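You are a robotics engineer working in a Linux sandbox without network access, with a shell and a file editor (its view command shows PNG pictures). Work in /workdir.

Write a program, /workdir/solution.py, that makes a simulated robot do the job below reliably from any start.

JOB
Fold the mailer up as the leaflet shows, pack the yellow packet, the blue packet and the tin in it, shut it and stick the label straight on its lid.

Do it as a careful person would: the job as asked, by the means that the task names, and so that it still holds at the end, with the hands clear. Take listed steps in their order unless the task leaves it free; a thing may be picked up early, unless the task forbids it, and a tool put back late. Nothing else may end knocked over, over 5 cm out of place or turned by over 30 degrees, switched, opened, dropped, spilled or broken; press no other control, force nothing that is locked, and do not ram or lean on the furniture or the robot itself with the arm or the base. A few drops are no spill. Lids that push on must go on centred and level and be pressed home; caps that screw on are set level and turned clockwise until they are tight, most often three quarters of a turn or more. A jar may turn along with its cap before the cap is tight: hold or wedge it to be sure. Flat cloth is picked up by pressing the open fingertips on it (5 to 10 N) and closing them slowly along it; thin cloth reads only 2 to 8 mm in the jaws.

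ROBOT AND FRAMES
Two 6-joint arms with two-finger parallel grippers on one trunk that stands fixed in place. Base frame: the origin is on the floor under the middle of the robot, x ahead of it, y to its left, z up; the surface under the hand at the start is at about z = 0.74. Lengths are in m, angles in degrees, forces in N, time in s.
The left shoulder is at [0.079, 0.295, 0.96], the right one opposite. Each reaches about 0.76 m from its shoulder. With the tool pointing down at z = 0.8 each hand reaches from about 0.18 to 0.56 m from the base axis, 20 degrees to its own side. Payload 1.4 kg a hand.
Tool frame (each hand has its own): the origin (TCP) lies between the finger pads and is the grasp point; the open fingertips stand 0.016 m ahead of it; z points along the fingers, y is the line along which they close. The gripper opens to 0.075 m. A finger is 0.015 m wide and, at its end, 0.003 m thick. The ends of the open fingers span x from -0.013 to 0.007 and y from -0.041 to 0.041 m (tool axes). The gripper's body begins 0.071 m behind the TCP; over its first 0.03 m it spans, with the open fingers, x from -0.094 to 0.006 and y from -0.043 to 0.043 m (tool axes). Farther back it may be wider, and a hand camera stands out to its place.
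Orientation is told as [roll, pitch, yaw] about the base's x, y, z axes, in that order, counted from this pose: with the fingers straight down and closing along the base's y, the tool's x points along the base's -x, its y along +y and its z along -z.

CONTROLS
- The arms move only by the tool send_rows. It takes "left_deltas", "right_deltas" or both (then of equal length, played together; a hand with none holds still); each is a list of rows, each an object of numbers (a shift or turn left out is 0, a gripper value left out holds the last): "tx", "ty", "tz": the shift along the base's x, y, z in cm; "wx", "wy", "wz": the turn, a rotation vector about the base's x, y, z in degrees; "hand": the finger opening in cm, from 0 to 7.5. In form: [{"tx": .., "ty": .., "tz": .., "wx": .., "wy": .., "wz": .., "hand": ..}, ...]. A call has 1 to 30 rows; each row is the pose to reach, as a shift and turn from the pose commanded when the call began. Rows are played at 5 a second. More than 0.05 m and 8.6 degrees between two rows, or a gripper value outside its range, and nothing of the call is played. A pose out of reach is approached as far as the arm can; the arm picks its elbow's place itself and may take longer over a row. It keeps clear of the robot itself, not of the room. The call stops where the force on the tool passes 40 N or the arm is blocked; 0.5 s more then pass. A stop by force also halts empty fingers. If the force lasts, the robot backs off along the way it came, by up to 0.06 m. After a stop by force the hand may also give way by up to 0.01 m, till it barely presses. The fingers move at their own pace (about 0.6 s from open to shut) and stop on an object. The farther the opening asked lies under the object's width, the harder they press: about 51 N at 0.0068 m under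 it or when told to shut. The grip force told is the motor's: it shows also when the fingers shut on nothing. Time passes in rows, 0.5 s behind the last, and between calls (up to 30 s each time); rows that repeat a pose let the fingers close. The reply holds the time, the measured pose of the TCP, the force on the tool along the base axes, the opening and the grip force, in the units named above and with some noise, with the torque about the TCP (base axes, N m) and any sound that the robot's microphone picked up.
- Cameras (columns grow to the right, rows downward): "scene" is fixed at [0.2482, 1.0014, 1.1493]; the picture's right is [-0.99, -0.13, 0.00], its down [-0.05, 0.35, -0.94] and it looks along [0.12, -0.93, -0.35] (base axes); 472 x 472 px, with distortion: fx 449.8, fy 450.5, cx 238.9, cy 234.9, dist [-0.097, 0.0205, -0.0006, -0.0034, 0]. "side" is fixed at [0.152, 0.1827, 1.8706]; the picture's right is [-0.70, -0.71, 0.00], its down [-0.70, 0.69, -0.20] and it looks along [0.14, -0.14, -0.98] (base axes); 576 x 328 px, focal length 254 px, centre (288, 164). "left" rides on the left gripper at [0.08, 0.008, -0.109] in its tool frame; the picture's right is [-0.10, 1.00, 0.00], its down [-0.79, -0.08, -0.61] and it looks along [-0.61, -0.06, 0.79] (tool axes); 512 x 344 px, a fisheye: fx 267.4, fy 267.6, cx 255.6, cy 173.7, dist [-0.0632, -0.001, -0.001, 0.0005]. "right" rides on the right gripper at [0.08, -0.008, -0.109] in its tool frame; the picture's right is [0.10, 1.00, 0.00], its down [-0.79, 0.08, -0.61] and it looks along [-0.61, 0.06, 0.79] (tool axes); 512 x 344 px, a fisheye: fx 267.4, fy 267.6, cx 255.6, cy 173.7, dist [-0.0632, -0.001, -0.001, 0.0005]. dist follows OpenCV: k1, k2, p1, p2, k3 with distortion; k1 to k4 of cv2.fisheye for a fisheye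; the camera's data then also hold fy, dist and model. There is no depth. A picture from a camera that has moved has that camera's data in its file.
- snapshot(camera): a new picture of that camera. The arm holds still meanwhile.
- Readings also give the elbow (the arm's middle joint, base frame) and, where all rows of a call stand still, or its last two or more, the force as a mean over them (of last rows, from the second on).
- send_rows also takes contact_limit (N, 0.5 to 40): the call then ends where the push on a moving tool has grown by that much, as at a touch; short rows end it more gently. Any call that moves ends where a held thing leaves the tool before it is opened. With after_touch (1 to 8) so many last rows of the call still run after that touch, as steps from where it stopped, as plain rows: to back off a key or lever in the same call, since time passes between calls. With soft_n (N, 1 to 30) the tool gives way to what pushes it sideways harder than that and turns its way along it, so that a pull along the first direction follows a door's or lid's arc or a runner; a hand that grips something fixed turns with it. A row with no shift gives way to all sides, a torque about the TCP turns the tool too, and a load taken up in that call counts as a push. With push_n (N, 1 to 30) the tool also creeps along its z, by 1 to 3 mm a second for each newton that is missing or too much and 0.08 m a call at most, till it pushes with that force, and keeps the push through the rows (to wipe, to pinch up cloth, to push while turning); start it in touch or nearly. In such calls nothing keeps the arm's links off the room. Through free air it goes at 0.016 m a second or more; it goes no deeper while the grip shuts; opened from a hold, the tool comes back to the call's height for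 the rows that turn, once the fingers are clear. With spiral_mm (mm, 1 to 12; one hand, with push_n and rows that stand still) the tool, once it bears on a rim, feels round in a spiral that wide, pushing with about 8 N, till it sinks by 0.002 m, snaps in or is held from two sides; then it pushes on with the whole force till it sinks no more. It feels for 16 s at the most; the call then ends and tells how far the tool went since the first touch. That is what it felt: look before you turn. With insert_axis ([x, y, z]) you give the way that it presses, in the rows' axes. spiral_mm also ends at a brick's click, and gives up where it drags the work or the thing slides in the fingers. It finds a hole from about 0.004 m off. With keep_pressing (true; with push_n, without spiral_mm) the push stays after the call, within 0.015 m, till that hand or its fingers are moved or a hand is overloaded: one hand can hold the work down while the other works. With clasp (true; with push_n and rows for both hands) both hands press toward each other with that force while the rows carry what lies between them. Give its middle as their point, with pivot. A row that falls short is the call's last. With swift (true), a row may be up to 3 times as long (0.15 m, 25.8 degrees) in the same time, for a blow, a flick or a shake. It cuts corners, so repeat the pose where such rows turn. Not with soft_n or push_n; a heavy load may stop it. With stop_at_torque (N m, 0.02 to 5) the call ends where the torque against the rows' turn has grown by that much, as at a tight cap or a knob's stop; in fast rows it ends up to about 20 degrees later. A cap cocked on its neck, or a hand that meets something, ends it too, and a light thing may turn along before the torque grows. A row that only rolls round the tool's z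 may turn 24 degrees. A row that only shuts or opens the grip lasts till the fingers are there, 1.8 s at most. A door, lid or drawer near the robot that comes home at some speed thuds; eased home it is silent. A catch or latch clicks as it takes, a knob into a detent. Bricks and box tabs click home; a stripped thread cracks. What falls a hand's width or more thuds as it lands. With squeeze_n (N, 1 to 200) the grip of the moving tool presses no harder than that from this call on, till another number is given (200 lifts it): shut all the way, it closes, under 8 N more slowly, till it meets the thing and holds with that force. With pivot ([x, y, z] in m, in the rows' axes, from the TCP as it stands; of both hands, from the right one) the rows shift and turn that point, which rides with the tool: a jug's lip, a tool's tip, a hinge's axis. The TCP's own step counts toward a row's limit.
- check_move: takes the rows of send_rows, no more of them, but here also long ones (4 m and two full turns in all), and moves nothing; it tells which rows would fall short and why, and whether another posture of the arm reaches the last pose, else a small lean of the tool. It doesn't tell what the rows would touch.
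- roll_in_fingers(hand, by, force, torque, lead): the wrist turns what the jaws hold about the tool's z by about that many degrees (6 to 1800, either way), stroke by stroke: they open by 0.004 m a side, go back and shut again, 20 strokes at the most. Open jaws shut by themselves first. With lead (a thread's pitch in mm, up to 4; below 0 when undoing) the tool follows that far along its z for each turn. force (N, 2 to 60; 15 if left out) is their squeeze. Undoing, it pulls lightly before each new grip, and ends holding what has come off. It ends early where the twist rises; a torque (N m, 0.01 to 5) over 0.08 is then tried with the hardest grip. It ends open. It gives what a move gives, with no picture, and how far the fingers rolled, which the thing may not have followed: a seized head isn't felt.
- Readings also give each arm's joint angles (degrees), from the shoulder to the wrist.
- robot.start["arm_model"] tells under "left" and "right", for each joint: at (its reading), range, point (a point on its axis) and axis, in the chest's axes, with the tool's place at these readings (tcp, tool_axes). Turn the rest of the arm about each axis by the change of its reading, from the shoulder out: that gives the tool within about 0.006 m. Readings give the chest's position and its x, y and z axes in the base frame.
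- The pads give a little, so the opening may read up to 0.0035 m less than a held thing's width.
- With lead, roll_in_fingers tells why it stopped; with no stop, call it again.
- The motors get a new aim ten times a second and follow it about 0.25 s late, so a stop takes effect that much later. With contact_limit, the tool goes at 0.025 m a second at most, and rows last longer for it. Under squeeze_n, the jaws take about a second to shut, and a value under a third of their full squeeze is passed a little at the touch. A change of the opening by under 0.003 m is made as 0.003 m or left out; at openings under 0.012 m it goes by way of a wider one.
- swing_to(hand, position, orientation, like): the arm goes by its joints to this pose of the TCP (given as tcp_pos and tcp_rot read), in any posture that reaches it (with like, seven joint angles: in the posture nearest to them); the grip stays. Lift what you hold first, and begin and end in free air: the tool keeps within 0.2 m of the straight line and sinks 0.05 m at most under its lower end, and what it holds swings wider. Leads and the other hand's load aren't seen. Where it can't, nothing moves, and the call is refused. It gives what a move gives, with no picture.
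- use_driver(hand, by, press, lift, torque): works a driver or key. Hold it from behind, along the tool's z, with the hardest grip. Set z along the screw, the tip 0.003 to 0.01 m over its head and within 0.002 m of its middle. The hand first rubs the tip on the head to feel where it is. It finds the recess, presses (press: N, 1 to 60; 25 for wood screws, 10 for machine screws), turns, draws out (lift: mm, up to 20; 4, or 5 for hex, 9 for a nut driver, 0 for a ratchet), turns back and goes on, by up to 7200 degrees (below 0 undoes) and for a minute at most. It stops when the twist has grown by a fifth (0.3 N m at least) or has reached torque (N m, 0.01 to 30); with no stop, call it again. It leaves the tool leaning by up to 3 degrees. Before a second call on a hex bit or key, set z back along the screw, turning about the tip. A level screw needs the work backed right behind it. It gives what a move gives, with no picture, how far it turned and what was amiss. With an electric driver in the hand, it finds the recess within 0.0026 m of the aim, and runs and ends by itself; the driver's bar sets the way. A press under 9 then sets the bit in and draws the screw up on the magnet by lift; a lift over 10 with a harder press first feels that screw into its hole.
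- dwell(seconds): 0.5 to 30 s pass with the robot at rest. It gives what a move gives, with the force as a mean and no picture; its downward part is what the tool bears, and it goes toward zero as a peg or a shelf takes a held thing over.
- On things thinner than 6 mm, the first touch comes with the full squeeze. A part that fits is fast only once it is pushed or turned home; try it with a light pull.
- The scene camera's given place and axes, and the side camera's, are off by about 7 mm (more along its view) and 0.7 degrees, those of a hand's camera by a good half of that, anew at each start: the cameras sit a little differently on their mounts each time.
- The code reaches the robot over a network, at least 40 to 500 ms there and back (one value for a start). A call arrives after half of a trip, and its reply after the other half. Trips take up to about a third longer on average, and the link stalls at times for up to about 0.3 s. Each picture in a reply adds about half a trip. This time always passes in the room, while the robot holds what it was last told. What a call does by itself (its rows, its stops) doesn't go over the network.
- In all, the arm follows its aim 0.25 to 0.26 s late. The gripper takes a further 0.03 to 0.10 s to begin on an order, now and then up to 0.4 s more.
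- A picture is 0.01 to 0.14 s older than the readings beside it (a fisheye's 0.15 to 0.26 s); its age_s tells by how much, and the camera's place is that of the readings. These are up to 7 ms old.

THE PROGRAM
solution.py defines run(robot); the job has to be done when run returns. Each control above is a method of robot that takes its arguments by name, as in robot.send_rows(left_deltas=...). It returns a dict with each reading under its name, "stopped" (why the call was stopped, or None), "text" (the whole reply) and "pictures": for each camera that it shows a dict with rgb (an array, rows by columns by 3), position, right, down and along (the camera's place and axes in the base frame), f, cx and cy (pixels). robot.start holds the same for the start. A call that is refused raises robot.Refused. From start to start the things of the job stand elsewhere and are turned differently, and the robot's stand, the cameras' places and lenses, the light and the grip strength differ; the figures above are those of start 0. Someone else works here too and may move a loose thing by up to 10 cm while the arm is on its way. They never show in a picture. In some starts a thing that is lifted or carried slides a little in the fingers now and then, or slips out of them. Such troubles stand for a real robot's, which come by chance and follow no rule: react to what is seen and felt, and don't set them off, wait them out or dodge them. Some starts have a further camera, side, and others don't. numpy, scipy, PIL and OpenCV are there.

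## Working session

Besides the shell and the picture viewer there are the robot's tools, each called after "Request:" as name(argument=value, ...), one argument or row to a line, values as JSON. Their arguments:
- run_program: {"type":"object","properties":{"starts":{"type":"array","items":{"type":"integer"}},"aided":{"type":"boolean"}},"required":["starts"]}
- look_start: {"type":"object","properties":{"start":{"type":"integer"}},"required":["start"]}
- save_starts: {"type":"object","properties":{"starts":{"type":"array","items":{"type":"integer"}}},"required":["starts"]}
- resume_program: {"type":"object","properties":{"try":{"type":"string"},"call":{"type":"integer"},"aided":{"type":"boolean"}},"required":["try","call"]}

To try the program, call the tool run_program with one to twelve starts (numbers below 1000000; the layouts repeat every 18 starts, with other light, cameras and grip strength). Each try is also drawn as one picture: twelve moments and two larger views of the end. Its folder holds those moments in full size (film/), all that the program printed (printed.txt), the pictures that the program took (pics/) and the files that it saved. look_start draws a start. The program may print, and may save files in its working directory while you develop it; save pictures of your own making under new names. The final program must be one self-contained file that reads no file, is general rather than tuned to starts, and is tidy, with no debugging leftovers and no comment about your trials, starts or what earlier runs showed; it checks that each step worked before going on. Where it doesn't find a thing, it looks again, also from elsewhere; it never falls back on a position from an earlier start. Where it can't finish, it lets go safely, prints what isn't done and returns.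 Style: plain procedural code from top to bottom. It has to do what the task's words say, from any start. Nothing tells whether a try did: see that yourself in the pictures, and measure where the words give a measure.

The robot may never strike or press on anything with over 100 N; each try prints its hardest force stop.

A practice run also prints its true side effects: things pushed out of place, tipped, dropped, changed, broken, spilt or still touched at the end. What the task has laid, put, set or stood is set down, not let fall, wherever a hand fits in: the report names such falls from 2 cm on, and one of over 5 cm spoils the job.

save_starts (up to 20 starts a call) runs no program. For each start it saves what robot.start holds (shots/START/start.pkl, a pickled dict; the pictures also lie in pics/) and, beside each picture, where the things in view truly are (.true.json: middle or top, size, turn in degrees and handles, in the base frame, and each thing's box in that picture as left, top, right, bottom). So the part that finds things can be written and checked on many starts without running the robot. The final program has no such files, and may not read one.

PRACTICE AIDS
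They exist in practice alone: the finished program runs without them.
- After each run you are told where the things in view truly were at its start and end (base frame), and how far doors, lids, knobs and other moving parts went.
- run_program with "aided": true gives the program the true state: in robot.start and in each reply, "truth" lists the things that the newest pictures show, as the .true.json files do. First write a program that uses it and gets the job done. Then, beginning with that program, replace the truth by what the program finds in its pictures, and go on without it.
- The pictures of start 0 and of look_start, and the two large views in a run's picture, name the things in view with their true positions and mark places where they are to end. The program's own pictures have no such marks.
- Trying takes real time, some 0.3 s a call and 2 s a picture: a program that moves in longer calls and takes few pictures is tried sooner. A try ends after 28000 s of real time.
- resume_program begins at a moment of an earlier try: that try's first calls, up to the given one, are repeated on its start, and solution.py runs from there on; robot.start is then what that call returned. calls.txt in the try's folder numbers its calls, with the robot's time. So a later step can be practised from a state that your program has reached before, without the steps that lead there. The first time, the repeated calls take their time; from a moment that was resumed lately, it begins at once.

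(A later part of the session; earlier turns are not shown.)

View /workdir/runs/074_start151/film.png

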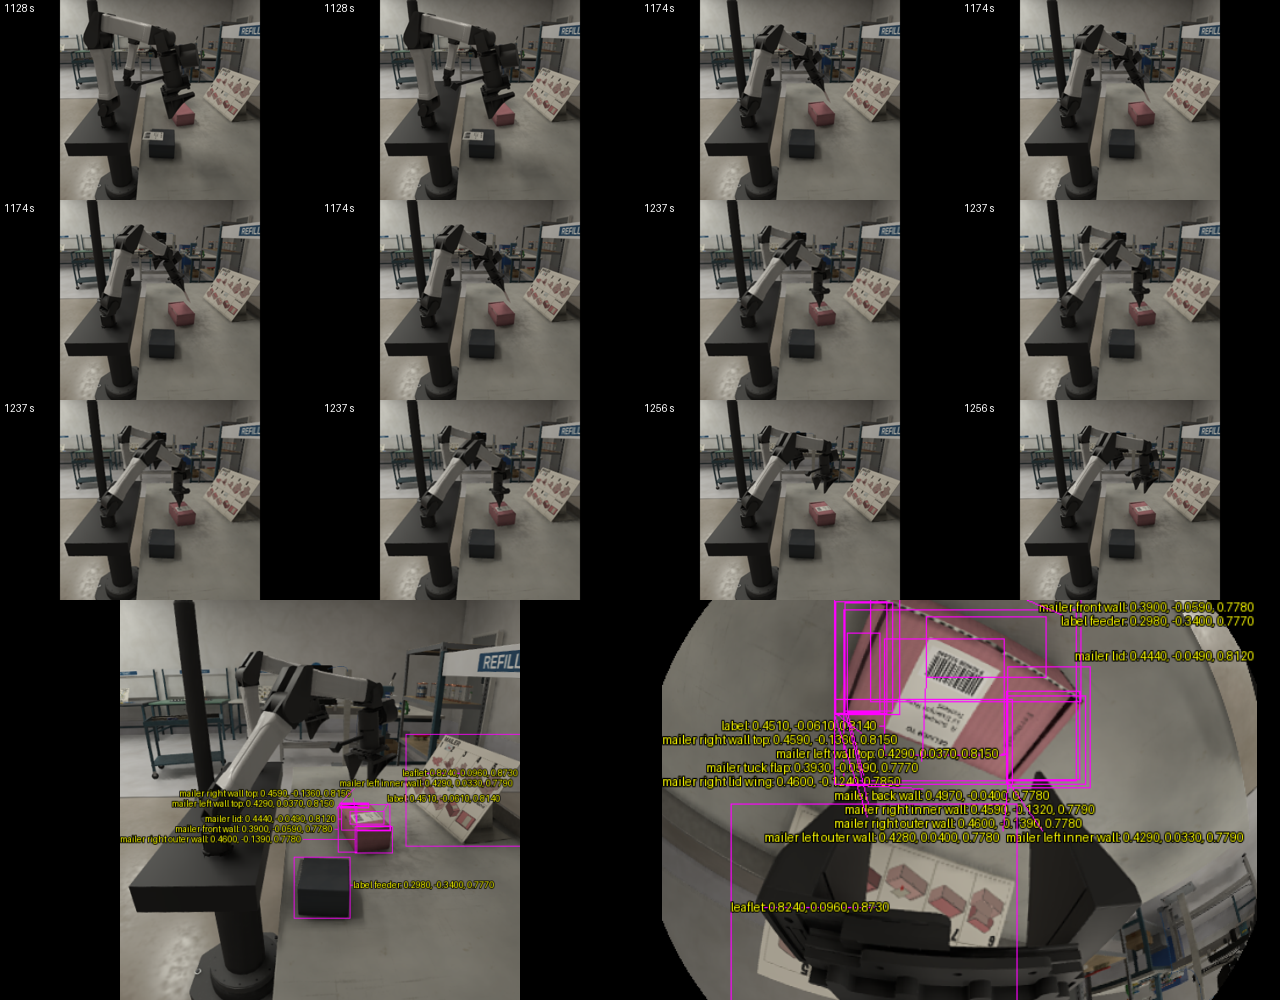

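```bash
cd /workdir; cat src/b_blank.py src/c_model.py src/c_see.py
```

```text
# ---------------------------------------------------------------- the flat blank

CARD = 0.0027
HALF_OUTLINE = [
    (10, -126), (87.3, -126), (87.3, -124), (113, -123), (137.5, -108), (137.5, -55.5), (164, -55.5), (164, -52),
    (170.5, -51), (241.5, -48), (241.5, -37), (244, -36), (244, -19), (241.5, -18), (241.5, 18), (244, 19), (244, 36),
    (241.5, 37), (241.5, 48), (170.5, 51), (164, 52), (164, 55.5), (137.5, 55.5), (137.5, 108), (113, 123), (87.3, 124),
    (82, 128), (95, 133), (110, 141), (125, 153), (138, 166), (143.5, 175), (143.5, 202), (80, 224), (79.3, 231),
    (75, 232), (75, 278), (72, 287), (65, 294.5), (55, 297.5)]
OUTLINE = np.array(HALF_OUTLINE + [(-x, y) for x, y in HALF_OUTLINE[::-1]]) / 1000


def plane(middle, reach, cell, height=0.0):
    """A square grid of points at a height over the table."""
    steps = np.arange(-reach, reach, cell)
    return np.stack(np.meshgrid(middle[0] + steps, middle[1] + steps, [TABLE + height], indexing="ij"), -1)[:, :, 0]


def match(evidence, grid, patches, yaws):
    """The place where a pattern of weighted polygons suits the evidence on the grid best, and how well (1 at most)."""
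    cell = grid[1, 0, 0] - grid[0, 0, 0]
    half, best = int(np.linalg.norm(patches[0][0], axis=1).max() / cell) + 1, (None, -np.inf)
    for yaw in yaws:
        pattern = np.zeros((2 * half + 1,) * 2, np.float32)
        for outline, weight in patches:
            corners = outline @ turn(UP, yaw)[:2, :2].T / cell + half
            cv2.fillPoly(pattern, [np.round(corners[:, ::-1] * 16).astype(np.int32)], weight, shift=4)
        scores = cv2.matchTemplate(evidence.astype(np.float32), pattern, cv2.TM_CCORR) / abs(pattern).sum()
        i, j = np.unravel_index(scores.argmax(), scores.shape)
        if scores[i, j] > best[1]:
            best = on_table(*grid[i + half, j + half, :2], yaw), scores[i, j]
    return best


def along_edges(polygon, spacing):
    """Points along an anticlockwise polygon, with the direction of the edge at each."""
    points, directions = [], []
    for a, b in zip(polygon, np.roll(polygon, -1, 0)):
        count = int(np.linalg.norm(b - a) / spacing)
        points += [a + (b - a) * (i + 0.5) / count for i in range(count)]
        directions += [unit(b - a)] * count
    return np.array(points), np.array(directions)


def search_blank(views):
    """The flat blank's rough pose, and how well the pictures agree with it."""
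    grid, evidence = plane((0.45, 0.03), 0.62, 0.005), 0
    for view in views:
        pixels = project(view, grid)
        lit = sample(view["light"], pixels) > 0.5 * np.percentile(view["light"], 70)
        evidence = evidence + np.clip((sample(view["pink"], pixels) - 0.17) * 12, -1, 1) * lit
    surround = (OUTLINE - (0, 0.05)) * 1.14 + (0, 0.05)
    return match(np.clip(evidence, -1, 1), grid, [(surround, -0.7), (OUTLINE, 1)], range(0, 360, 4))


def pink_edges(view, pixels, normals, reach):
    """How far along each normal the picture turns from pink to plain, and whether it does."""
    steps = np.arange(-reach - 3, reach + 3.1, 0.5)
    probe = pixels[:, None] + normals[:, None] * steps[:, None]
    pink, light = sample(view["pink"], probe, np.nan), sample(view["light"], probe)
    drop = np.nan_to_num(pink[:, 4:-8] - pink[:, 8:-4])
    drop *= (light[:, 12:] > 0.7 * light[:, :-12]) & (pink[:, :-12] > 0.2) & (pink[:, 12:] < 0.17) & (light[:, :-12] > 35)
    rows, j = np.arange(len(drop)), np.clip(drop.argmax(1), 1, drop.shape[1] - 2)
    before, peak, after = drop[rows, j - 1], drop[rows, j], drop[rows, j + 1]
    fine = np.clip(0.5 * (before - after) / np.minimum(before - 2 * peak + after, -1e-6), -1, 1)
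    return steps[6:-6][j] + 0.5 * fine, peak > 0.08


def image_normals(view, points, tangents, outward, T=None):
    pixels = project(view, points, T)
    t = project(view, points + tangents * 1e-3, T) - pixels
    normals = t[:, ::-1] * [1, -1] / (np.linalg.norm(t, axis=1, keepdims=True) + 1e-9)
    flip = ((project(view, points + outward * 1e-3, T) - pixels) * normals).sum(1) < 0
    normals[flip] *= -1
    return pixels, normals


def fit_blank(view, blank):
    """The camera's pose in the blank's frame from the outline, with its weight matrix; None if it does not fit."""
    points, tangents = along_edges(OUTLINE, 0.004)
    keep = (abs(points[:, 0]) > 0.011) | (points[:, 1] > 0)
    points = np.c_[points, np.full(len(points), CARD / 2)][keep]
    tangents = np.c_[tangents, np.zeros(len(tangents))][keep]
    T = inv(blank) @ view["pose"]
    for reach in (24, 16, 10, 6, 4, 3):
        pixels, normals = image_normals(view, points, tangents, np.cross(tangents, UP), T)
        offsets, good = pink_edges(view, pixels, normals, reach)
        if good.sum() < 100:
            return None
        target = (pixels + normals * offsets[:, None])[good]

        def misfit(x):
            errors = ((project(view, points[good], T @ nudge(x)) - target) * normals[good]).sum(1)
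            return np.r_[errors, x[3:] * 50]

        fit = least_squares(misfit, np.zeros(6), loss="soft_l1", f_scale=reach / 6, x_scale=0.01, max_nfev=8)
        T = T @ nudge(fit.x)
    if np.median(abs(fit.fun)) > 0.55:
        return None
    spread = np.linalg.inv(fit.jac.T @ fit.jac) * 1.0 ** 2 + np.diag([0.002] * 3 + [0.0006] * 3) ** 2
    return T, np.linalg.cholesky(np.linalg.inv(spread)).T


# ---------------------------------------------------------------- calibration of the arms on the blank

def solve_calibration(shots, blanks):
    """Joint offsets, camera mounts and the blank's poses that explain all shots; returns the last shot's misfit."""
    prior = np.tile(np.r_[np.radians([1.5, 1.5, 1.5, 3, 2, 3]), np.radians([0.4] * 3), [0.004] * 3], 2)

    def misfit(x):
        errors = [x[:24] / prior]
        for hand, q, T, weight, index in shots:
            arm = x[12 * HANDS.index(hand):][:12]
            D = inv(on_table(*x[24 + 3 * index:][:3]) @ T) @ camera_pose(hand, q, arm[:6], arm[6:])
            errors.append(weight @ np.r_[cv2.Rodrigues(D[:3, :3])[0].ravel(), D[:3, 3]])
        return np.concatenate(errors)

    start = np.concatenate([np.r_[S["offset"][h], S["mount"][h]] for h in HANDS] + [flat(b) for b in blanks])
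    scale = np.r_[prior, [0.01, 0.01, 1] * len(blanks)]
    fit = least_squares(misfit, start, x_scale=scale, max_nfev=8)
    return fit.x, np.linalg.norm(fit.fun[-6:])


def keep_calibration(x, blanks):
    for i, hand in enumerate(HANDS):
        S["aim"][hand] = fk(hand, ik(hand, S["aim"][hand])[0] - S["offset"][hand] + x[12 * i:12 * i + 6])
        S["offset"][hand], S["mount"][hand] = x[12 * i:12 * i + 6], x[12 * i + 6:12 * i + 12]
    blanks[:] = [on_table(*b) for b in x[24:].reshape(-1, 3)]
    S["box"] = blanks[-1]


def parked(hand):
    return pose(axes((0.25, 0, -1), (-1, 0, 0)), (0.3, -0.42 * SIDE[hand], 0.98))


def calibration_poses(hand, count):
    """Varied, reachable poses in free air from which the hand's camera sees the blank."""
    rng = np.random.default_rng(1)
    middle = apply(S["box"], (0, 0.05, 0))
    out = unit((middle - shoulder(hand)) * [1, 1, 0])
    found = []
    for _ in range(1500):
        z = turn(UP, rng.uniform(-100, 100)) @ out * np.tan(np.radians(rng.uniform(0, 50))) - UP
        R = axes(z, turn(UP, rng.uniform(-105, 105)) @ -out)
        sight = R @ unit((-0.4, 0, 0.9))
        if sight[2] > -0.6:
            continue
        camera = middle + sight * rng.uniform(0.22, 0.3) / sight[2] + np.r_[rng.uniform(-0.04, 0.04, 2), 0]
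        T = pose(R, camera - R @ (0.08, 0, -0.109))
        q, margin = ik(hand, T)
        lowest = apply(T, [(0, 0.04, 0.016), (0, -0.04, 0.016), (-0.094, 0, -0.06), (0.1, 0, -0.11)])
        if margin > 12 and lowest[:, 2].min() > TABLE + 0.11 and 0.22 < lowest[:, 0].min() and lowest[:, 0].max() < 0.57:
            if (lowest[:, 1] * SIDE[hand]).max() < 0.2:
                found.append((q, T))
    if len(found) < count:
        raise Failed("no place to look at the blank from")
    joints = np.array([q for q, _ in found]) * [2, 1.5, 1, 1, 1, 0.7]
    chosen = [int(np.linalg.norm(joints - joints.mean(0), axis=1).argmin())]
    while len(chosen) < count:
        chosen.append(int(np.linalg.norm(joints[:, None] - joints[chosen], axis=2).min(1).argmax()))
    order = chosen[:1]
    while len(order) < count:
        order.append(min(set(chosen) - set(order), key=lambda i: abs(joints[i] - joints[order[-1]]).max()))
    return [found[i][1] for i in order]


def glide_path(hand, T):
    """Through free air, by the joints, never lower than the lower end."""
    floor = min(S["aim"][hand][2, 3], T[2, 3])
    return [shifted(P, UP * max(0, floor - P[2, 3])) for P in joint_path(hand, S["aim"][hand], T)]


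def glide(hand, T, grip=None):
    go(hand, glide_path(hand, T), grip, rest=4)


def calibrate():
    """Find the blank, and learn from pictures of it how far each arm's readings are off."""
    move({h: joint_path(h, S["aim"][h], parked(h)) for h in HANDS}, {h: OPEN for h in HANDS})
    S["box"], share = search_blank([look("scene"), look("left"), look("right")])
    if share < 0.3:
        S["box"] = on_table(0.42, 0, -90)
    shots, blanks = [], []
    for hand in HANDS:
        for T in calibration_poses(hand, 8):
            glide(hand, T)
            view = look(hand)
            guess = S["box"]
            fit = fit_blank(view, guess) if any(s[0] == hand for s in shots) else None
            if fit is None:
                guess = search_blank([view])[0]
                fit = fit_blank(view, guess)
            if fit is None:
                print("#DBG no fit")
                continue
            blanks += [] if blanks else [guess]
            x, misfit = solve_calibration(shots + [(hand, view["joints"], *fit, len(blanks) - 1)], blanks)
            if misfit > 7:  # the blank has been moved
                blanks.append(on_table(*flat(view["pose"] @ inv(fit[0]))))
                x, misfit = solve_calibration(shots + [(hand, view["joints"], *fit, len(blanks) - 1)], blanks)
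            shots.append((hand, view["joints"], *fit, len(blanks) - 1))
            keep_calibration(x, blanks)
        glide(hand, parked(hand))
        if sum(s[0] == hand for s in shots) < 5:
            raise Failed("the blank was not seen well enough")


# ---------------------------------------------------------------- the mailer's panels

def both_ways(half):
    return half + [(-x, y) for x, y in half[::-1]]


def mailer_panels():
    """name: (parent, hinge's distance from the middle, way out from the hinge, outline), in mm on the flat blank."""
    panels = {
        "base": (None, 0, (0, 0), both_ways([(90.7, -54), (90.7, 54)])),
        "front": ("base", 54, (0, -1), both_ways([(10, -126), (87.3, -126), (87.3, -54)])),
        "back": ("base", 54, (0, 1), both_ways([(87.3, 54), (87.3, 127)])),
        "lid": ("back", 127, (0, 1), both_ways([(79.3, 127), (79.3, 231.6)])),
        "tuck": ("lid", 231.6, (0, 1), both_ways([(75, 231.6), (75, 278), (72, 287), (65, 294.5), (55, 297.5)]))}
    ear = [(87.3, 56), (137.5, 56), (137.5, 108), (113, 123), (87.3, 124)]
    sided = {
        "front ear": ("front", 87.3, [(x, -y) for x, y in ear[::-1]]),
        "back ear": ("back", 87.3, ear),
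        "wing": ("lid", 79.3, [(79.3, 128), (95, 133), (110, 141), (125, 153), (138, 166), (143.5, 175), (143.5, 202), (79.3, 224)]),
        "outer": ("base", 90.7, [(90.7, -55.5), (164, -55.5), (164, 55.5), (90.7, 55.5)]),
        "top": ("outer", 164, [(164, -52), (170.5, -51), (170.5, 51), (164, 52)]),
        "inner": ("top", 170.5, [(170.5, -51), (241.5, -48), (241.5, -37), (244, -36), (244, -19), (241.5, -18), (241.5, 18),
                                 (244, 19), (244, 36), (241.5, 37), (241.5, 48), (170.5, 51)])}
    for hand, sg in SIDE.items():
        for name, (parent, hinge, outline) in sided.items():
            parent = parent if parent in panels else f"{hand} {parent}"
            panels[f"{hand} {name}"] = (parent, hinge, (sg, 0), [(sg * x, y) for x, y in outline[::sg]])
    return panels


PANELS = mailer_panels()


def folded(angles):
    """For each panel, the pose that takes it from the flat blank to where these hinge angles put it."""
    frames = {None: np.eye(4)}
    for name, (parent, hinge, out, _) in PANELS.items():
        R = turn((out[1], -out[0], 0), angles.get(name, 0))
        point = np.array([out[0] * hinge / 1000, out[1] * hinge / 1000, CARD / 2])
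        frames[name] = frames[parent] @ pose(R, point - R @ point)
    return frames


# ---------------------------------------------------------------- seeing the mailer

def dense(outline):
    corners = np.c_[outline, np.zeros(len(outline))] / 1000
    return np.vstack([np.linspace(a, b, int(np.linalg.norm(b - a) / 0.006) + 1, endpoint=False) for a, b in zip(corners, np.roll(corners, -1, 0))])


LOOPS = [dense(panel[3]) for panel in PANELS.values()]
RIM = np.vstack(LOOPS)
RIM_STEP = np.vstack([np.roll(loop, -1, 0) - loop for loop in LOOPS])
RIM_PANEL = np.concatenate([np.full(len(loop), i) for i, loop in enumerate(LOOPS)])
HINGES = list(PANELS)[1:]


def panel_frames(state):
    """The panels' poses for a state: the mailer's x, y and yaw, then its hinges' angles."""
    frames = folded(dict(zip(HINGES, state[3:])))
    return on_table(*state[:3]) @ np.array([frames[name] for name in PANELS])


def placed(frames, panels, points):
    return np.einsum("nij,nj->ni", frames[panels, :3, :3], points) + frames[panels, :3, 3]


def silhouette(view, frames, T):
    """Where the mailer would show, and the rims of the panels' faces that are turned to the camera."""
    inner = ((T[:3, 3] - frames[:, :3, 3]) * frames[:, :3, 2]).sum(1) > CARD / 2
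    rim = RIM + np.outer(inner[RIM_PANEL], UP * CARD)
    pixels = project(view, placed(frames, RIM_PANEL, rim), T)
    mask = np.zeros(view["light"].shape, np.uint8)
    for i in range(len(LOOPS)):
        cv2.fillPoly(mask, [np.round(pixels[RIM_PANEL == i] * 16).astype(np.int32)], 1, shift=4)
    return mask, rim


def weigh(view):
    """Adds to a view how much each pixel speaks for card: not at all where an arm may hide it."""
    hidden = np.zeros(view["light"].shape, np.uint8)
    for hand in set(HANDS) - {view["name"]}:
        for centre, radius in zip(*balls(hand, true_pose(hand))):
            sight = centre - view["pose"][:3, 3]
            if unit(sight) @ view["pose"][:3, 2] > 0.1:
                cv2.circle(hidden, np.round(project(view, centre)).astype(int).tolist(), int(view["f"] * radius / np.linalg.norm(sight)), 1, -1)
    level = np.percentile(view["light"], 70)
    pink = np.clip((view["pink"] - 0.17) * 12, -1, 1)
    view["evidence"] = pink * np.where(pink > 0, view["light"] > 0.2 * level, (view["light"] > 0.55 * level) & (hidden == 0))
    view["hidden"] = hidden * (pink < 0)
    return view


def coverage(views, state):
    """The area (m2) of card that the state's silhouettes cover, less that of anything else."""
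    frames, area = panel_frames(state), 0
    for view in views:
        pixel = max(np.linalg.norm(view["pose"][:3, 3] - frames[0, :3, 3]), 0.15) / view["f"]
        area += view["evidence"][silhouette(view, frames, view["pose"])[0] > 0].sum() * pixel ** 2
    return area


def rough_fit(views, state, spread):
    """Climb to the state with the best coverage."""
    def score(x):
        return coverage(views, x) - 2e-5 * (((x - state) / spread) ** 2).sum()

    best, top = state, score(state)
    for size in (1.5, 0.7, 0.3):
        for _ in range(4):
            before = top
            for step in np.diag(spread * size)[np.r_[True, True, True, spread[3:] > 6]]:
                for x in (best + step, best - step):
                    best, top = max((best, top), (x, score(x)), key=lambda pair: pair[1])
            if top == before:
                break
    return best


def outline_edges(view, frames, T, reach):
    """Points of the silhouette: panel, place on it, normal in the picture and the edge found along it; and how many were in sight."""
    mask, rim = silhouette(view, frames, T)
    points = rim + RIM_STEP / 2
    pixels = project(view, placed(frames, RIM_PANEL, points), T)
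    along = project(view, placed(frames, RIM_PANEL, points + RIM_STEP / 2), T) - pixels
    normals = along[:, ::-1] * [1, -1] / (np.linalg.norm(along, axis=1, keepdims=True) + 1e-9)
    ahead, behind = (sum(sample(mask, pixels + normals * d * sg, 1) for d in (1.6, 5)) for sg in (1, -1))
    normals[behind < ahead] *= -1
    keep = np.flatnonzero((np.minimum(ahead, behind) == 0) & (np.maximum(ahead, behind) > 0) & (sample(view["hidden"], pixels + 3 * normals, 1) == 0))
    offsets, found = pink_edges(view, pixels[keep], normals[keep], reach)
    in_sight = found | (abs(sample(view["evidence"], pixels[keep] + 3 * normals[keep]) * sample(view["evidence"], pixels[keep] - 3 * normals[keep])) > 0.3)
    keep = keep[found]
    return (RIM_PANEL[keep], points[keep], normals[keep], pixels[keep] + normals[keep] * offsets[found, None]), in_sight.sum()


def fine_fit(views, state, expected, spread):
    """Fit state and cameras to the pink edges. Gives the state, its uncertainty and the share of the outline that agrees."""
    loose = [[0.012] * 3 + [0.008] * 3 if v["name"] == "scene" else [0.003] * 3 + [0.001] * 3 for v in views]
    scale, count = np.r_[spread, np.ravel(loose)], len(state)
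    x = np.r_[state - expected, np.zeros(6 * len(views))] / scale

    def unpack(x):
        values = x * scale
        return panel_frames(expected + values[:count]), [v["pose"] @ nudge(n) for v, n in zip(views, values[count:].reshape(-1, 6))]

    def misfit(x):
        frames, poses = unpack(x)
        return np.concatenate([((project(v, placed(frames, panels, points), T) - target) * normals).sum(1)
                               for v, T, (panels, points, normals, target) in zip(views, poses, edges)])

    for reach in (20, 14, 9, 6, 4, 3):
        frames, poses = unpack(x)
        edges, in_sight = zip(*(outline_edges(v, frames, T, reach) for v, T in zip(views, poses)))
        errors = misfit(x)
        slopes = np.stack([(misfit(x + step) - errors) / 1e-3 for step in np.eye(len(x)) * 1e-3], 1)
        step = np.zeros(len(x))
        for _ in range(6):
            weights = 0.25 / (1 + ((errors + slopes @ step) / (reach / 4)) ** 2) ** 1.5
            stiffness = (slopes.T * weights) @ slopes + np.eye(len(x))
            step = -np.linalg.solve(stiffness, (slopes.T * weights) @ errors + x)
        x = x + step
    doubt = np.sqrt(np.diag(np.linalg.inv(stiffness))) * scale
    return expected + (x * scale)[:count], doubt[:count], (abs(errors + slopes @ step) < 1.5).sum() / (sum(in_sight) + 10)


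def state_of(place, angles):
    return np.r_[place, [angles[name] for name in HINGES]]


def fit_mailer(views, place, angles, unsure):
    expected = state_of(place, angles)
    spread = state_of((0.02, 0.02, 8), {name: 15 if name in unsure else 3 for name in HINGES})
    fit = fine_fit(views, expected, expected, spread)
    if fit[2] < 0.85:
        fit = max(fit, fine_fit(views, rough_fit(views, expected, spread), expected, spread), key=lambda f: f[2])
    return fit


def mailer_views():
    return [weigh(look(name)) for name in ("left", "right", "scene")]


def is_sound(fit):
    return fit[2] > 0.55 and fit[1][:2].max() < 0.003


def keep_fit(fit, unsure):
    if is_sound(fit):
        S["box"] = on_table(*fit[0][:3])
        S["angles"].update({name: fit[0][3 + HINGES.index(name)] for name in unsure})
    return is_sound(fit)


def locate(*unsure):
    """Take the mailer's place, and the angles of the hinges named, from new pictures."""
    views = mailer_views()
    fit = fit_mailer(views, flat(S["box"]), S["angles"], unsure)
    seen(views, unsure, *fit)  #DBG
    return keep_fit(fit, unsure)


def expect(angles):
    """Locate the mailer after a step that should have turned hinges to about these angles, but may not have."""
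    views, before = mailer_views(), dict(S["angles"])
    S["angles"].update(angles)
    fit = fit_mailer(views, flat(S["box"]), S["angles"], angles)
    if not is_sound(fit) or coverage(views, state_of(fit[0][:3], before)) > coverage(views, state_of(fit[0][:3], S["angles"])) + 0.001:
        unchanged = fit_mailer(views, flat(S["box"]), before, angles)
        print("#DBG unchanged?", fit[2], unchanged[2])
        fit = unchanged if is_sound(unchanged) else fit
    seen(views, tuple(angles), *fit)  #DBG
    keep_fit(fit, angles)


def find_mailer(*unsure):
    """Locate the mailer while no hand holds it; if it is not where it was, search around, then also from higher up."""
    for _ in range(3):
        views = mailer_views()
        fit = fit_mailer(views, flat(S["box"]), S["angles"], unsure)
        if not is_sound(fit) or fit[2] < 0.62:
            shifts = np.arange(-0.12, 0.13, 0.04)
            places = [flat(S["box"]) + change for change in product(shifts, shifts, (-30, -15, 0, 15, 30))]
            place = max(places, key=lambda place: coverage(views, state_of(place, S["angles"])))
            fit = max(fit, fit_mailer(views, place, S["angles"], unsure), key=lambda f: f[2])
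            print("#DBG wide search")
        seen(views, unsure, *fit)  #DBG
        if keep_fit(fit, unsure):
            return
        for hand in HANDS:
            higher = shifted(S["aim"][hand], UP * 0.05)
            if can_reach(hand, higher):
                go(hand, higher, rest=4)
    raise Failed("the mailer is not to be seen")


# ---------------------------------------------------------------- seeing the goods and the label

GOOD = np.array([116.0, 46, 16])
HUES = {"tin": 25, "yellow packet": 70, "blue packet": 223}
LABEL_HEIGHT = 0.075


def colour_mask(view, name, points):
    """Which of the points show the good's colour."""
    red, green, blue = view["tint"].transpose(2, 0, 1)
    coloured = (abs(wrap(np.degrees(np.arctan2(green - blue, red - green)) - HUES[name])) < 13) & (np.hypot(green - blue, red - green) > 0.24)
    return (sample(coloured.astype(np.float32), project(view, points)) > 0.5).astype(np.uint8)


def find_good(view, name):
    """The good's place, if the picture shows all of it lying flat."""
    cell = 0.0015
    grid = plane((0.5, 0.3), 0.45, cell, GOOD[2] / 2000)
    mask = colour_mask(view, name, grid)
    mask = cv2.morphologyEx(cv2.morphologyEx(mask, cv2.MORPH_CLOSE, np.ones((5, 5))), cv2.MORPH_OPEN, np.ones((2, 2)))
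    for contour in cv2.findContours(mask, cv2.RETR_EXTERNAL, cv2.CHAIN_APPROX_SIMPLE)[0]:
        corners = grid[0, 0, :2] + (cv2.boxPoints(cv2.minAreaRect(contour))[:, ::-1] - 0.5) * cell
        short, long = sorted([corners[1] - corners[0], corners[2] - corners[1]], key=np.linalg.norm)
        place = on_table(*corners.mean(0), np.degrees(np.arctan2(long[1], long[0])))
        sight = apply(inv(place), view["pose"][:3, 3])
        extra = np.linalg.norm([long, short], axis=1) * 1000 - GOOD[:2] - GOOD[2] * abs(sight[:2] / sight[2])
        if -10 < extra.min() and extra.max() < 7:
            return place
    return None


def note_goods(view):
    """Update the places of the unpacked goods that the picture shows. Gives their names."""
    places = {name: find_good(view, name) for name in HUES if name not in S["packed"]}
    places = {name: place for name, place in places.items() if place is not None}
    for name, place in places.items(): dbg_place(name, place)  #DBG
    S["goods"].update(places)
    return set(places)


def rectangle(x, near, far):
    return np.array([(-x, near), (x, near), (x, far), (-x, far)]) / 1000


def find_label(view):
    """The label's place on its feeder, if the picture shows it."""
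    patches = [(rectangle(58, -19, 95), -1), (rectangle(30, -19, 45), 2)]
    middle, reach, cell, yaws = (0.42, -0.3), 0.42, 0.004, np.arange(0, 360, 6)
    for _ in range(2):
        grid = plane(middle, reach, cell, LABEL_HEIGHT)
        level = 0.6 * np.percentile(view["light"], 70)
        above_fingers = view["light"][:int(view["cy"])]
        evidence = np.clip(3 * np.log((sample(above_fingers, project(view, grid), level) + 1) / level), -1, 1)
        place, share = match(evidence, grid, patches, yaws)
        middle, reach, cell, yaws = place[:2, 3], 0.13, 0.0008, flat(place)[2] + np.arange(-7, 7.1, 0.5)
    return shifted(place, UP * LABEL_HEIGHT) if share > 0.75 else None


def fit_label(view, place):
    """The label's exact place from its three edges on the dark feeder; None if they are not there."""
    points, tangents = along_edges(rectangle(30, -45, 45), 0.003)
    points, tangents = (np.c_[v, np.zeros(len(v))][points[:, 1] > -0.017] for v in (points, tangents))
    for reach in (30, 15, 6, 3):
        camera = inv(place) @ view["pose"]
        pixels, normals = image_normals(view, points, tangents, np.cross(tangents, UP), camera)
        steps = np.arange(-reach - 2, reach + 2.1, 0.25)
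        light = sample(view["light"], pixels[:, None] + normals[:, None] * steps[:, None])
        drop = light[:, :-16] - light[:, 16:]
        good = drop.max(1) > 0.5 * np.percentile(light, 90)
        target = pixels + normals * steps[8:-8][drop.argmax(1), None]

        def misfit(x):
            errors = ((project(view, points, inv(nudge(x)) @ camera) - target) * normals).sum(1)
            return np.r_[errors[good], x[[0, 1, 5]] * 300]

        fit = least_squares(misfit, np.zeros(6), loss="cauchy", f_scale=reach / 3, x_scale=0.01)
        place = place @ nudge(fit.x)
    print("#DBG fit_label", (abs(fit.fun[:-3]) < 1.2).sum() / len(points), apply(inv(S["feeder"]), place[:3, 3]) * 1000)
    if (abs(fit.fun[:-3]) < 1.2).sum() < 0.85 * len(points):
        return None
    return pose(turn(UP, flat(place)[2]), place[:3, 3])


def find_stuck_label(view):
    """The label's x, y and yaw on the shut lid, if the picture shows it there."""
    grid = plane(S["box"][:2, 3], 0.12, 0.001, LABEL_HEIGHT)
    plain = np.clip((0.17 - sample(view["pink"], project(view, grid), 1)) * 12, -1, 1)
    place, share = match(plain, grid, [(rectangle(44, -45, 45), -1), (rectangle(30, -45, 45), 1)], flat(S["box"])[2] + np.arange(-20, 20.1, 1))
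    print("#DBG stuck", share, flat(inv(S["box"]) @ place))
    return flat(inv(S["box"]) @ place) if share > 0.6 else None
```

```bash
cd /workdir; cat src/c_table.py
```

```text
# ---------------------------------------------------------------- fingertip work in the mailer's frame (mm)

TIP = np.array([0, 0, 16.0])


def at(point, R, tip=TIP):
    return S["box"] @ tool(point, R, tip)


def pushing(x, y, z):
    return S["box"][:3, :3] @ np.array([x, y, z], float)


def use_tip(hand, tip=TIP):
    S["tip"][hand] = np.array(tip) / 1000


def tip_place(hand):
    return apply(inv(S["box"]) @ true_pose(hand), S["tip"][hand]) * 1000


def is_resisted(hand):
    """Whether something bears the hand's push; in free air the soft arm runs ahead of its aim."""
    ahead = apply(true_pose(hand), S["tip"][hand]) - apply(S["aim"][hand], S["tip"][hand])
    print("#DBG ahead %.1f" % (ahead @ unit(S["push"][hand]) * 1000))
    return ahead @ unit(S["push"][hand]) < 0.0085


def travel(hand, T, grip=None, **options):
    go(hand, joint_path(hand, S["aim"][hand], T), grip, **options)


def backed(T, distance):
    return shifted(T, -T[:3, 2] * distance / 1000)


def draw_back(hand, distance):
    """Along the tool's own axis."""
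    go(hand, [S["aim"][hand], backed(S["aim"][hand], distance)], rest=0)


def overlook(hand, point, far):
    """A picture of a point from as nearly above as the hand's camera gets."""
    for tilt in range(-12, 60, 4):
        R = lean(radial(hand, point)[1], tilt)
        T = pose(R, point - R @ (nominal_mount(hand)[:3, 3] + far * unit((-0.33, 0, 1))))
        if can_reach(hand, T, 12):
            glide(hand, T, OPEN)
            break
    return look(hand)


# ---------------------------------------------------------------- handling the goods

GOOD_RIM = dense(np.array([(1, 1), (-1, 1), (-1, -1), (1, -1)]) * GOOD[:2] / 2)


def search_goods(names):
    missing = set(names)
    near = [S["goods"][name][:2, 3] for name in names if name in S["goods"]]
    for x, y in near + [(0.45, 0.33), (0.6, 0.35), (0.45, 0.48), (0.32, 0.35), (0.52, 0.2), (0.68, 0.28), (0.62, 0.48), (0.38, 0.18)]:
        missing -= note_goods(overlook("left", np.array([x, y, TABLE]), 0.32))
        if not missing:
            return
    raise Failed("not found: " + ", ".join(sorted(missing)))


def search_label():
    near = [S["feeder"][:2, 3]] if S["feeder"][2, 3] else []
    for x, y in near + [(0.42, -0.33), (0.3, -0.33), (0.53, -0.33), (0.42, -0.2), (0.42, -0.46), (0.6, -0.42), (0.56, -0.2)]:
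        place = find_label(overlook("right", np.array([x, y, TABLE + LABEL_HEIGHT]), 0.28))
        if place is not None:
            S["feeder"] = place
            dbg_place("label", place)  #DBG
            return
    raise Failed("the label was not found")


def good_grasp(place, tilt):
    """The left tool astride a good that lies at this place, tilted along its length."""
    return place @ tool((0, 0, 3.5 + 6 * sind(tilt)), lean(0, tilt))


def can_grasp(place, tilt):
    grasp = good_grasp(place, tilt)
    return all(can_reach("left", T, 10) for T in (grasp, shifted(grasp, UP * 0.04), backed(grasp, 100)))


def way_to_grasp(place, tilts=(18, 22, 26)):
    """The first tilt at which a good can be taken, with its place turned to suit; None if there is none."""
    ways = ((tilt, place @ pose(turn(UP, flip))) for tilt in tilts for flip in (0, 180))
    return next((way for way in ways if can_grasp(way[1], way[0])), None)


def room_beside(name):
    """How far (mm) the other goods lie from where this one is grasped."""
    rims = [apply(inv(S["goods"][name]) @ place, GOOD_RIM) for other, place in S["goods"].items() if other != name]
    return min([32] + [from_block(rim, 0, (0.03, 0.023, 1)).min() * 1000 for rim in rims])


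def hook_good(place, lengthwise):
    """With the shut fingers, draw a good nearer by one end, or else lengthwise out from beside another."""
    ends = apply(place, [(0.035, 0, 0), (-0.035, 0, 0)])
    if lengthwise:
        end = max(ends, key=lambda point: np.linalg.norm(point[:2] - (0.46, 0.36)))
        out = unit(end - place[:3, 3])
    else:
        end = min(ends, key=lambda point: radial("left", point)[0])
        out = unit((end - shoulder("left")) * (1, 1, 0))
    behind = end + out * (min(0.023 / max(abs(out @ place[:3, 1]), 0.01), 0.023 if lengthwise else 0.035) + 0.012)
    hooks = [tool((behind + UP * 0.011) * 1000, lean(radial("left", behind)[1], tilt, -90)) for tilt in ((20, 35, 50) if lengthwise else (50, 35))]
    hook = next((T for T in hooks if can_reach("left", T, 3) and can_reach("left", shifted(T, -out * 0.085), 3)), None)
    if hook is None:
        raise Failed("a thing to be packed lies out of reach")
    glide("left", shifted(hook, UP * 0.03 - out * 0.03), 0)
    go("left", shifted(hook, UP * 0.012), step=0.015, rest=0)
    go("left", [hook] if lengthwise else [hook, (hook, -2.5 * UP)], step=0.003)
    drawn = shifted(hook, -out * 0.085)
    go("left", [(drawn, S["push"]["left"]), drawn, shifted(drawn, UP * 0.04)], step=0.008)


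def holds_good():
    return abs(width("left") - 45) < 5


def pick_good(names):
    """Take up the first of these goods that is easy to get at. Gives its name and the tool's tilt."""
    use_tip("left")
    misses = 0
    for _ in range(14):
        ways = {name: way_to_grasp(S["goods"][name], (18, 22, 26, 10, 30, 2, -8)) for name in names}
        name = min(names, key=lambda name: (ways[name] is None, -min(room_beside(name), 20)))
        if ways[name] is None or room_beside(name) < 10:
            print("#DBG hook", name, room_beside(name))
            hook_good(S["goods"][name], ways[name] is not None)
            search_goods(names)
            continue
        tilt, place = ways[name]
        glide("left", backed(good_grasp(place, tilt), 100), OPEN)
        if name not in note_goods(look("left")):
            search_goods([name])
            continue
        seen_at = min(S["goods"][name], S["goods"][name] @ pose(turn(UP, 180)), key=lambda T: gap(T, place)[1])
        if gap(seen_at, place)[0] > 0.012 or gap(seen_at, place)[1] > 8 or room_beside(name) < 10:
            continue
        opening = 43 + room_beside(name)
        grasp = good_grasp(seen_at @ pose(p=(0, (0, 0, 1, -1)[misses % 4] * (opening - 43) / 4000, 0)), tilt)
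        go("left", shifted(grasp, UP * 0.03), opening, rest=0)
        go("left", grasp, step=0.004)
        if true_pose("left")[2, 3] < grasp[2, 3] + 0.009:
            go("left", grasp, 0, squeeze_n=25)
        sh("left", "picked")  #DBG
        if holds_good():
            go("left", shifted(grasp, UP * 0.035), step=0.012)
        if holds_good():
            return name, tilt
        misses += 1
        go("left", [(S["aim"]["left"], np.zeros(3), opening), shifted(grasp, UP * 0.035), backed(grasp, 100)])
        search_goods([name])
    raise Failed(f"the {name} could not be picked up")


def set_down(T):
    go("left", shifted(T, UP * 0.01), step=0.015, rest=0)
    go("left", [T, (T, -3 * UP)], step=0.003)
    sh("left", "set")  #DBG
    go("left", T, 54)


def out_of_the_way(place, reach=0.3):
    rim = apply(place, GOOD_RIM)[:, :2]
    return min(np.linalg.norm(rim - middle, axis=1).min() for middle in (S["work"], (0.41, 0.14))) > reach


def parking_place(name, tilt):
    """A free place beside the working area from which the good is easy to take again."""
    others = np.vstack([apply(T, GOOD_RIM) for other, T in S["goods"].items() if other != name])
    places = [on_table(x, y, yaw) for x in np.arange(S["edge"] + 0.04, 0.6, 0.02) for y in np.arange(0.54, 0.2, -0.02) for yaw in range(-45, 106, 15)]
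    places.sort(key=lambda T: np.linalg.norm(T[:2, 3] - (0.3, 0.6)) + 0.0003 * abs(flat(T)[2] - 70))
    for reach, place in product((0.3, 0.285, 0.27), places):
        if out_of_the_way(place, reach) and from_block(apply(inv(place), others), 0, (0.07, 0.05, 1)).min() > 0:
            if can_grasp(place, tilt) and way_to_grasp(place):
                return place
    raise Failed(f"no room to put the {name} aside")


def clear_goods():
    """Put aside what lies where the blank will be turned, and bring nearer what is hard to reach."""
    put = dict.fromkeys(HUES, np.eye(4))
    for _ in range(9):
        names = [name for name, place in S["goods"].items() if gap(place, put[name])[0] > 0.02 and not (out_of_the_way(place) and way_to_grasp(place))]
        if not names:
            return glide("left", parked("left"), OPEN)
        name, tilt = pick_good(sorted(names, key=lambda name: np.linalg.norm(S["goods"][name][:2, 3] - (0.36, 0.56))))
        place = parking_place(name, tilt)
        above = shifted(good_grasp(place, tilt), UP * 0.035)
        glide("left", above)
        if holds_good():
            set_down(good_grasp(place, tilt))
            go("left", above, rest=0)
            S["goods"][name] = put[name] = place
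        search_goods([name])
    raise Failed("the goods could not be put aside")


# ---------------------------------------------------------------- turning the flat blank

# Pairs of opposite edges by which the blank can be clasped: a point on each, and the way into the card from the first.
CLASPS = [((-x, y), (x, y), 0) for x, y in ((137.5, -86), (137.5, 86), (143.5, 188), (241.5, 0), (75, 256))]
CLASPS += [((x, -126), (x, 297.5), 90) for x in (-42, 42, -22, 22)]
CLASPS = [(a + (way,), b + (way + 180,))[::order] for a, b, way in CLASPS for order in (1, -1)]
MIDDLE = pose(p=(0, 0.045, 0))
CLASP_OPENING = 16


def clasp_pose(hand, box, edge, roll, out=0, z=0):
    """One fingertip on the card; the other, a little lower but clear of the table, against its edge."""
    x, y, way = edge
    inward = box[:3, :3] @ (cosd(way), sind(way), 0)
    along = cross(UP, inward)
    point = apply(box, (x / 1000, y / 1000, 0))
    far, heading = radial(hand, point)
    tilt = np.clip(np.interp(far, (0.38, 0.6), (6, 55)) * (along @ (cosd(heading), sind(heading), 0)), -40, 40)
    R = turn(along, -5.4) @ axes(along * sind(tilt) - UP * cosd(tilt), along * roll)
    pad = (-1, -np.sign(R[:, 1] @ inward) * CLASP_OPENING / 2, 16)
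    return tool(point * 1000 - inward * out + UP * (z + 1.2 + 6 * abs(sind(tilt))), R, pad)


def plan_stroke(goal, slipped):
    """How to clasp the blank, not by holds that have slipped, and the places through which it can then be led toward the goal."""
    start, end = flat(S["box"] @ MIDDLE), flat(goal @ MIDDLE)
    end[2] = start[2] + wrap(end[2] - start[2])
    turning = np.r_[end[:2], start[2]]
    way = [*np.linspace(start, turning, int(np.linalg.norm(turning - start) / 0.015) + 1, endpoint=False), *np.linspace(turning, end, int(abs(end - start)[2] / 5) + 2)]
    way = [on_table(*place) @ inv(MIDDLE) for place in way]

    def fits(box, holds, z=0):
        poses = [clasp_pose(hand, box, *hold, 0, z) for hand, hold in zip(HANDS, holds)]
        return all(can_reach(hand, T, margin) and apply(T, TIP / 1000)[0] > nearest for hand, T in zip(HANDS, poses)) and apart(*poses) > 0.07

    best = (None, [])
    for nearest, margin in product(S["edge"] - np.arange(0.02, 0.12, 0.03), (8, 3)):
        for edges, rolls in product(CLASPS, product((1, -1), repeat=2)):
            holds = list(zip(edges, rolls))
            if holds not in slipped and fits(way[0], holds, 50):
                count = next((i for i, box in enumerate(way) if not fits(box, holds)), len(way))
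                best = max(best, (dict(zip(HANDS, holds)), way[:count]), key=lambda plan: len(plan[1]))
        if len(best[1]) >= min(5, len(way)):
            break
    if len(best[1]) < 2:
        if slipped:
            return plan_stroke(goal, slipped[1:])
        raise Failed("the blank cannot be turned from where it lies")
    return best


def find_blank():
    for attempt in range(3):
        if locate():
            return
        if attempt:
            move({hand: glide_path(hand, parked(hand)) for hand in HANDS}, dict.fromkeys(HANDS, OPEN), rest=4)
        S["box"] = search_blank([look("scene"), look("left"), look("right")])[0]
    if not locate():
        raise Failed("the blank is not to be seen")


def turn_blank():
    """Bring the blank to the working area, with its lid to the left."""
    goal, slipped = on_table(*S["work"], 5) @ inv(MIDDLE), []
    for _ in range(14):
        if gap(S["box"], goal)[0] < 0.022 and gap(S["box"], goal)[1] < 6:
            return
        holds, way = plan_stroke(goal, slipped)
        print("#DBG stroke", np.round(flat(way[0]), 3), np.round(flat(way[-1]), 3), holds)

        def clasped(boxes, out, z, inward=0, down=0):
            return {hand: [(clasp_pose(hand, box, edge, roll, out, z), box[:3, :3] @ (inward * cosd(edge[2]), inward * sind(edge[2]), -down)) for box in boxes]
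                    for hand, (edge, roll) in holds.items()}

        for hand in HANDS:
            use_tip(hand)
        move({hand: glide_path(hand, path[0][0]) for hand, path in clasped(way[:1], 8, 50).items()}, dict.fromkeys(HANDS, CLASP_OPENING), rest=4)
        find_blank()
        if gap(S["box"], way[0])[0] > 0.012 or gap(S["box"], way[0])[1] > 5:
            continue
        move(clasped([S["box"]], 8, 8), step=0.02, rest=0)
        move(clasped([S["box"]], 8, 0, 0, 3), step=0.003)
        sh("left", "landed")  #DBG
        sh("right", "landed")  #DBG
        move(clasped([S["box"]], 0, 0, 2.5, 3), step=0.003)
        sh("left", "clasped")  #DBG
        sh("right", "clasped")  #DBG
        for i in range(1, len(way), 5):
            move(clasped(way[i:i + 5], 0, 0, 2.5, 3), step=0.009, rest=1)
            S["box"] = way[i:i + 5][-1]
            sh("left", "led")  #DBG
            sh("right", "led")  #DBG
            if max(gap(S["aim"][hand], true_pose(hand))[0] for hand in HANDS) > 0.02:
                break
        move(clasped([S["box"]], 4, 0, 0, 1), step=0.004, rest=0)
        move({hand: [shifted(true_pose(hand), UP * z) for z in (0.01, 0.1)] for hand in HANDS}, step=0.02, rest=4)
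        find_blank()
        rims = [apply(box, RIM) for box in (way[0], S["box"], way[-1])]
        if np.linalg.norm(rims[2] - rims[1]) > 0.5 * np.linalg.norm(rims[2] - rims[0]):
            print("#DBG slipped")
            slipped.append(list(holds.values()))
    raise Failed("the blank could not be turned")


def choose_work_area():
    """The table reaches at least as near as the things on it; it is free as far as the blank, and for the blank's length."""
    nearest = [apply(place, GOOD_RIM)[:, 0].min() for place in S["goods"].values()]
    S["edge"] = min(*nearest, S["feeder"][0, 3] - 0.03, S["box"][0, 3] - 0.085, (S["box"] @ MIDDLE)[0, 3] - 0.1, 0.35)
    farthest = max(apply(S["box"], RIM)[:, 0].max(), np.interp(S["edge"], (0.27, 0.31), (0.635, 0.7)))
    S["work"] = np.array([min(farthest, 0.7) - 0.26, np.clip(S["feeder"][1, 3] + 0.37, 0.1, 0.16)])


def set_out():
    search_label()
    glide("right", parked("right"))
    search_goods(HUES)
    choose_work_area()
```

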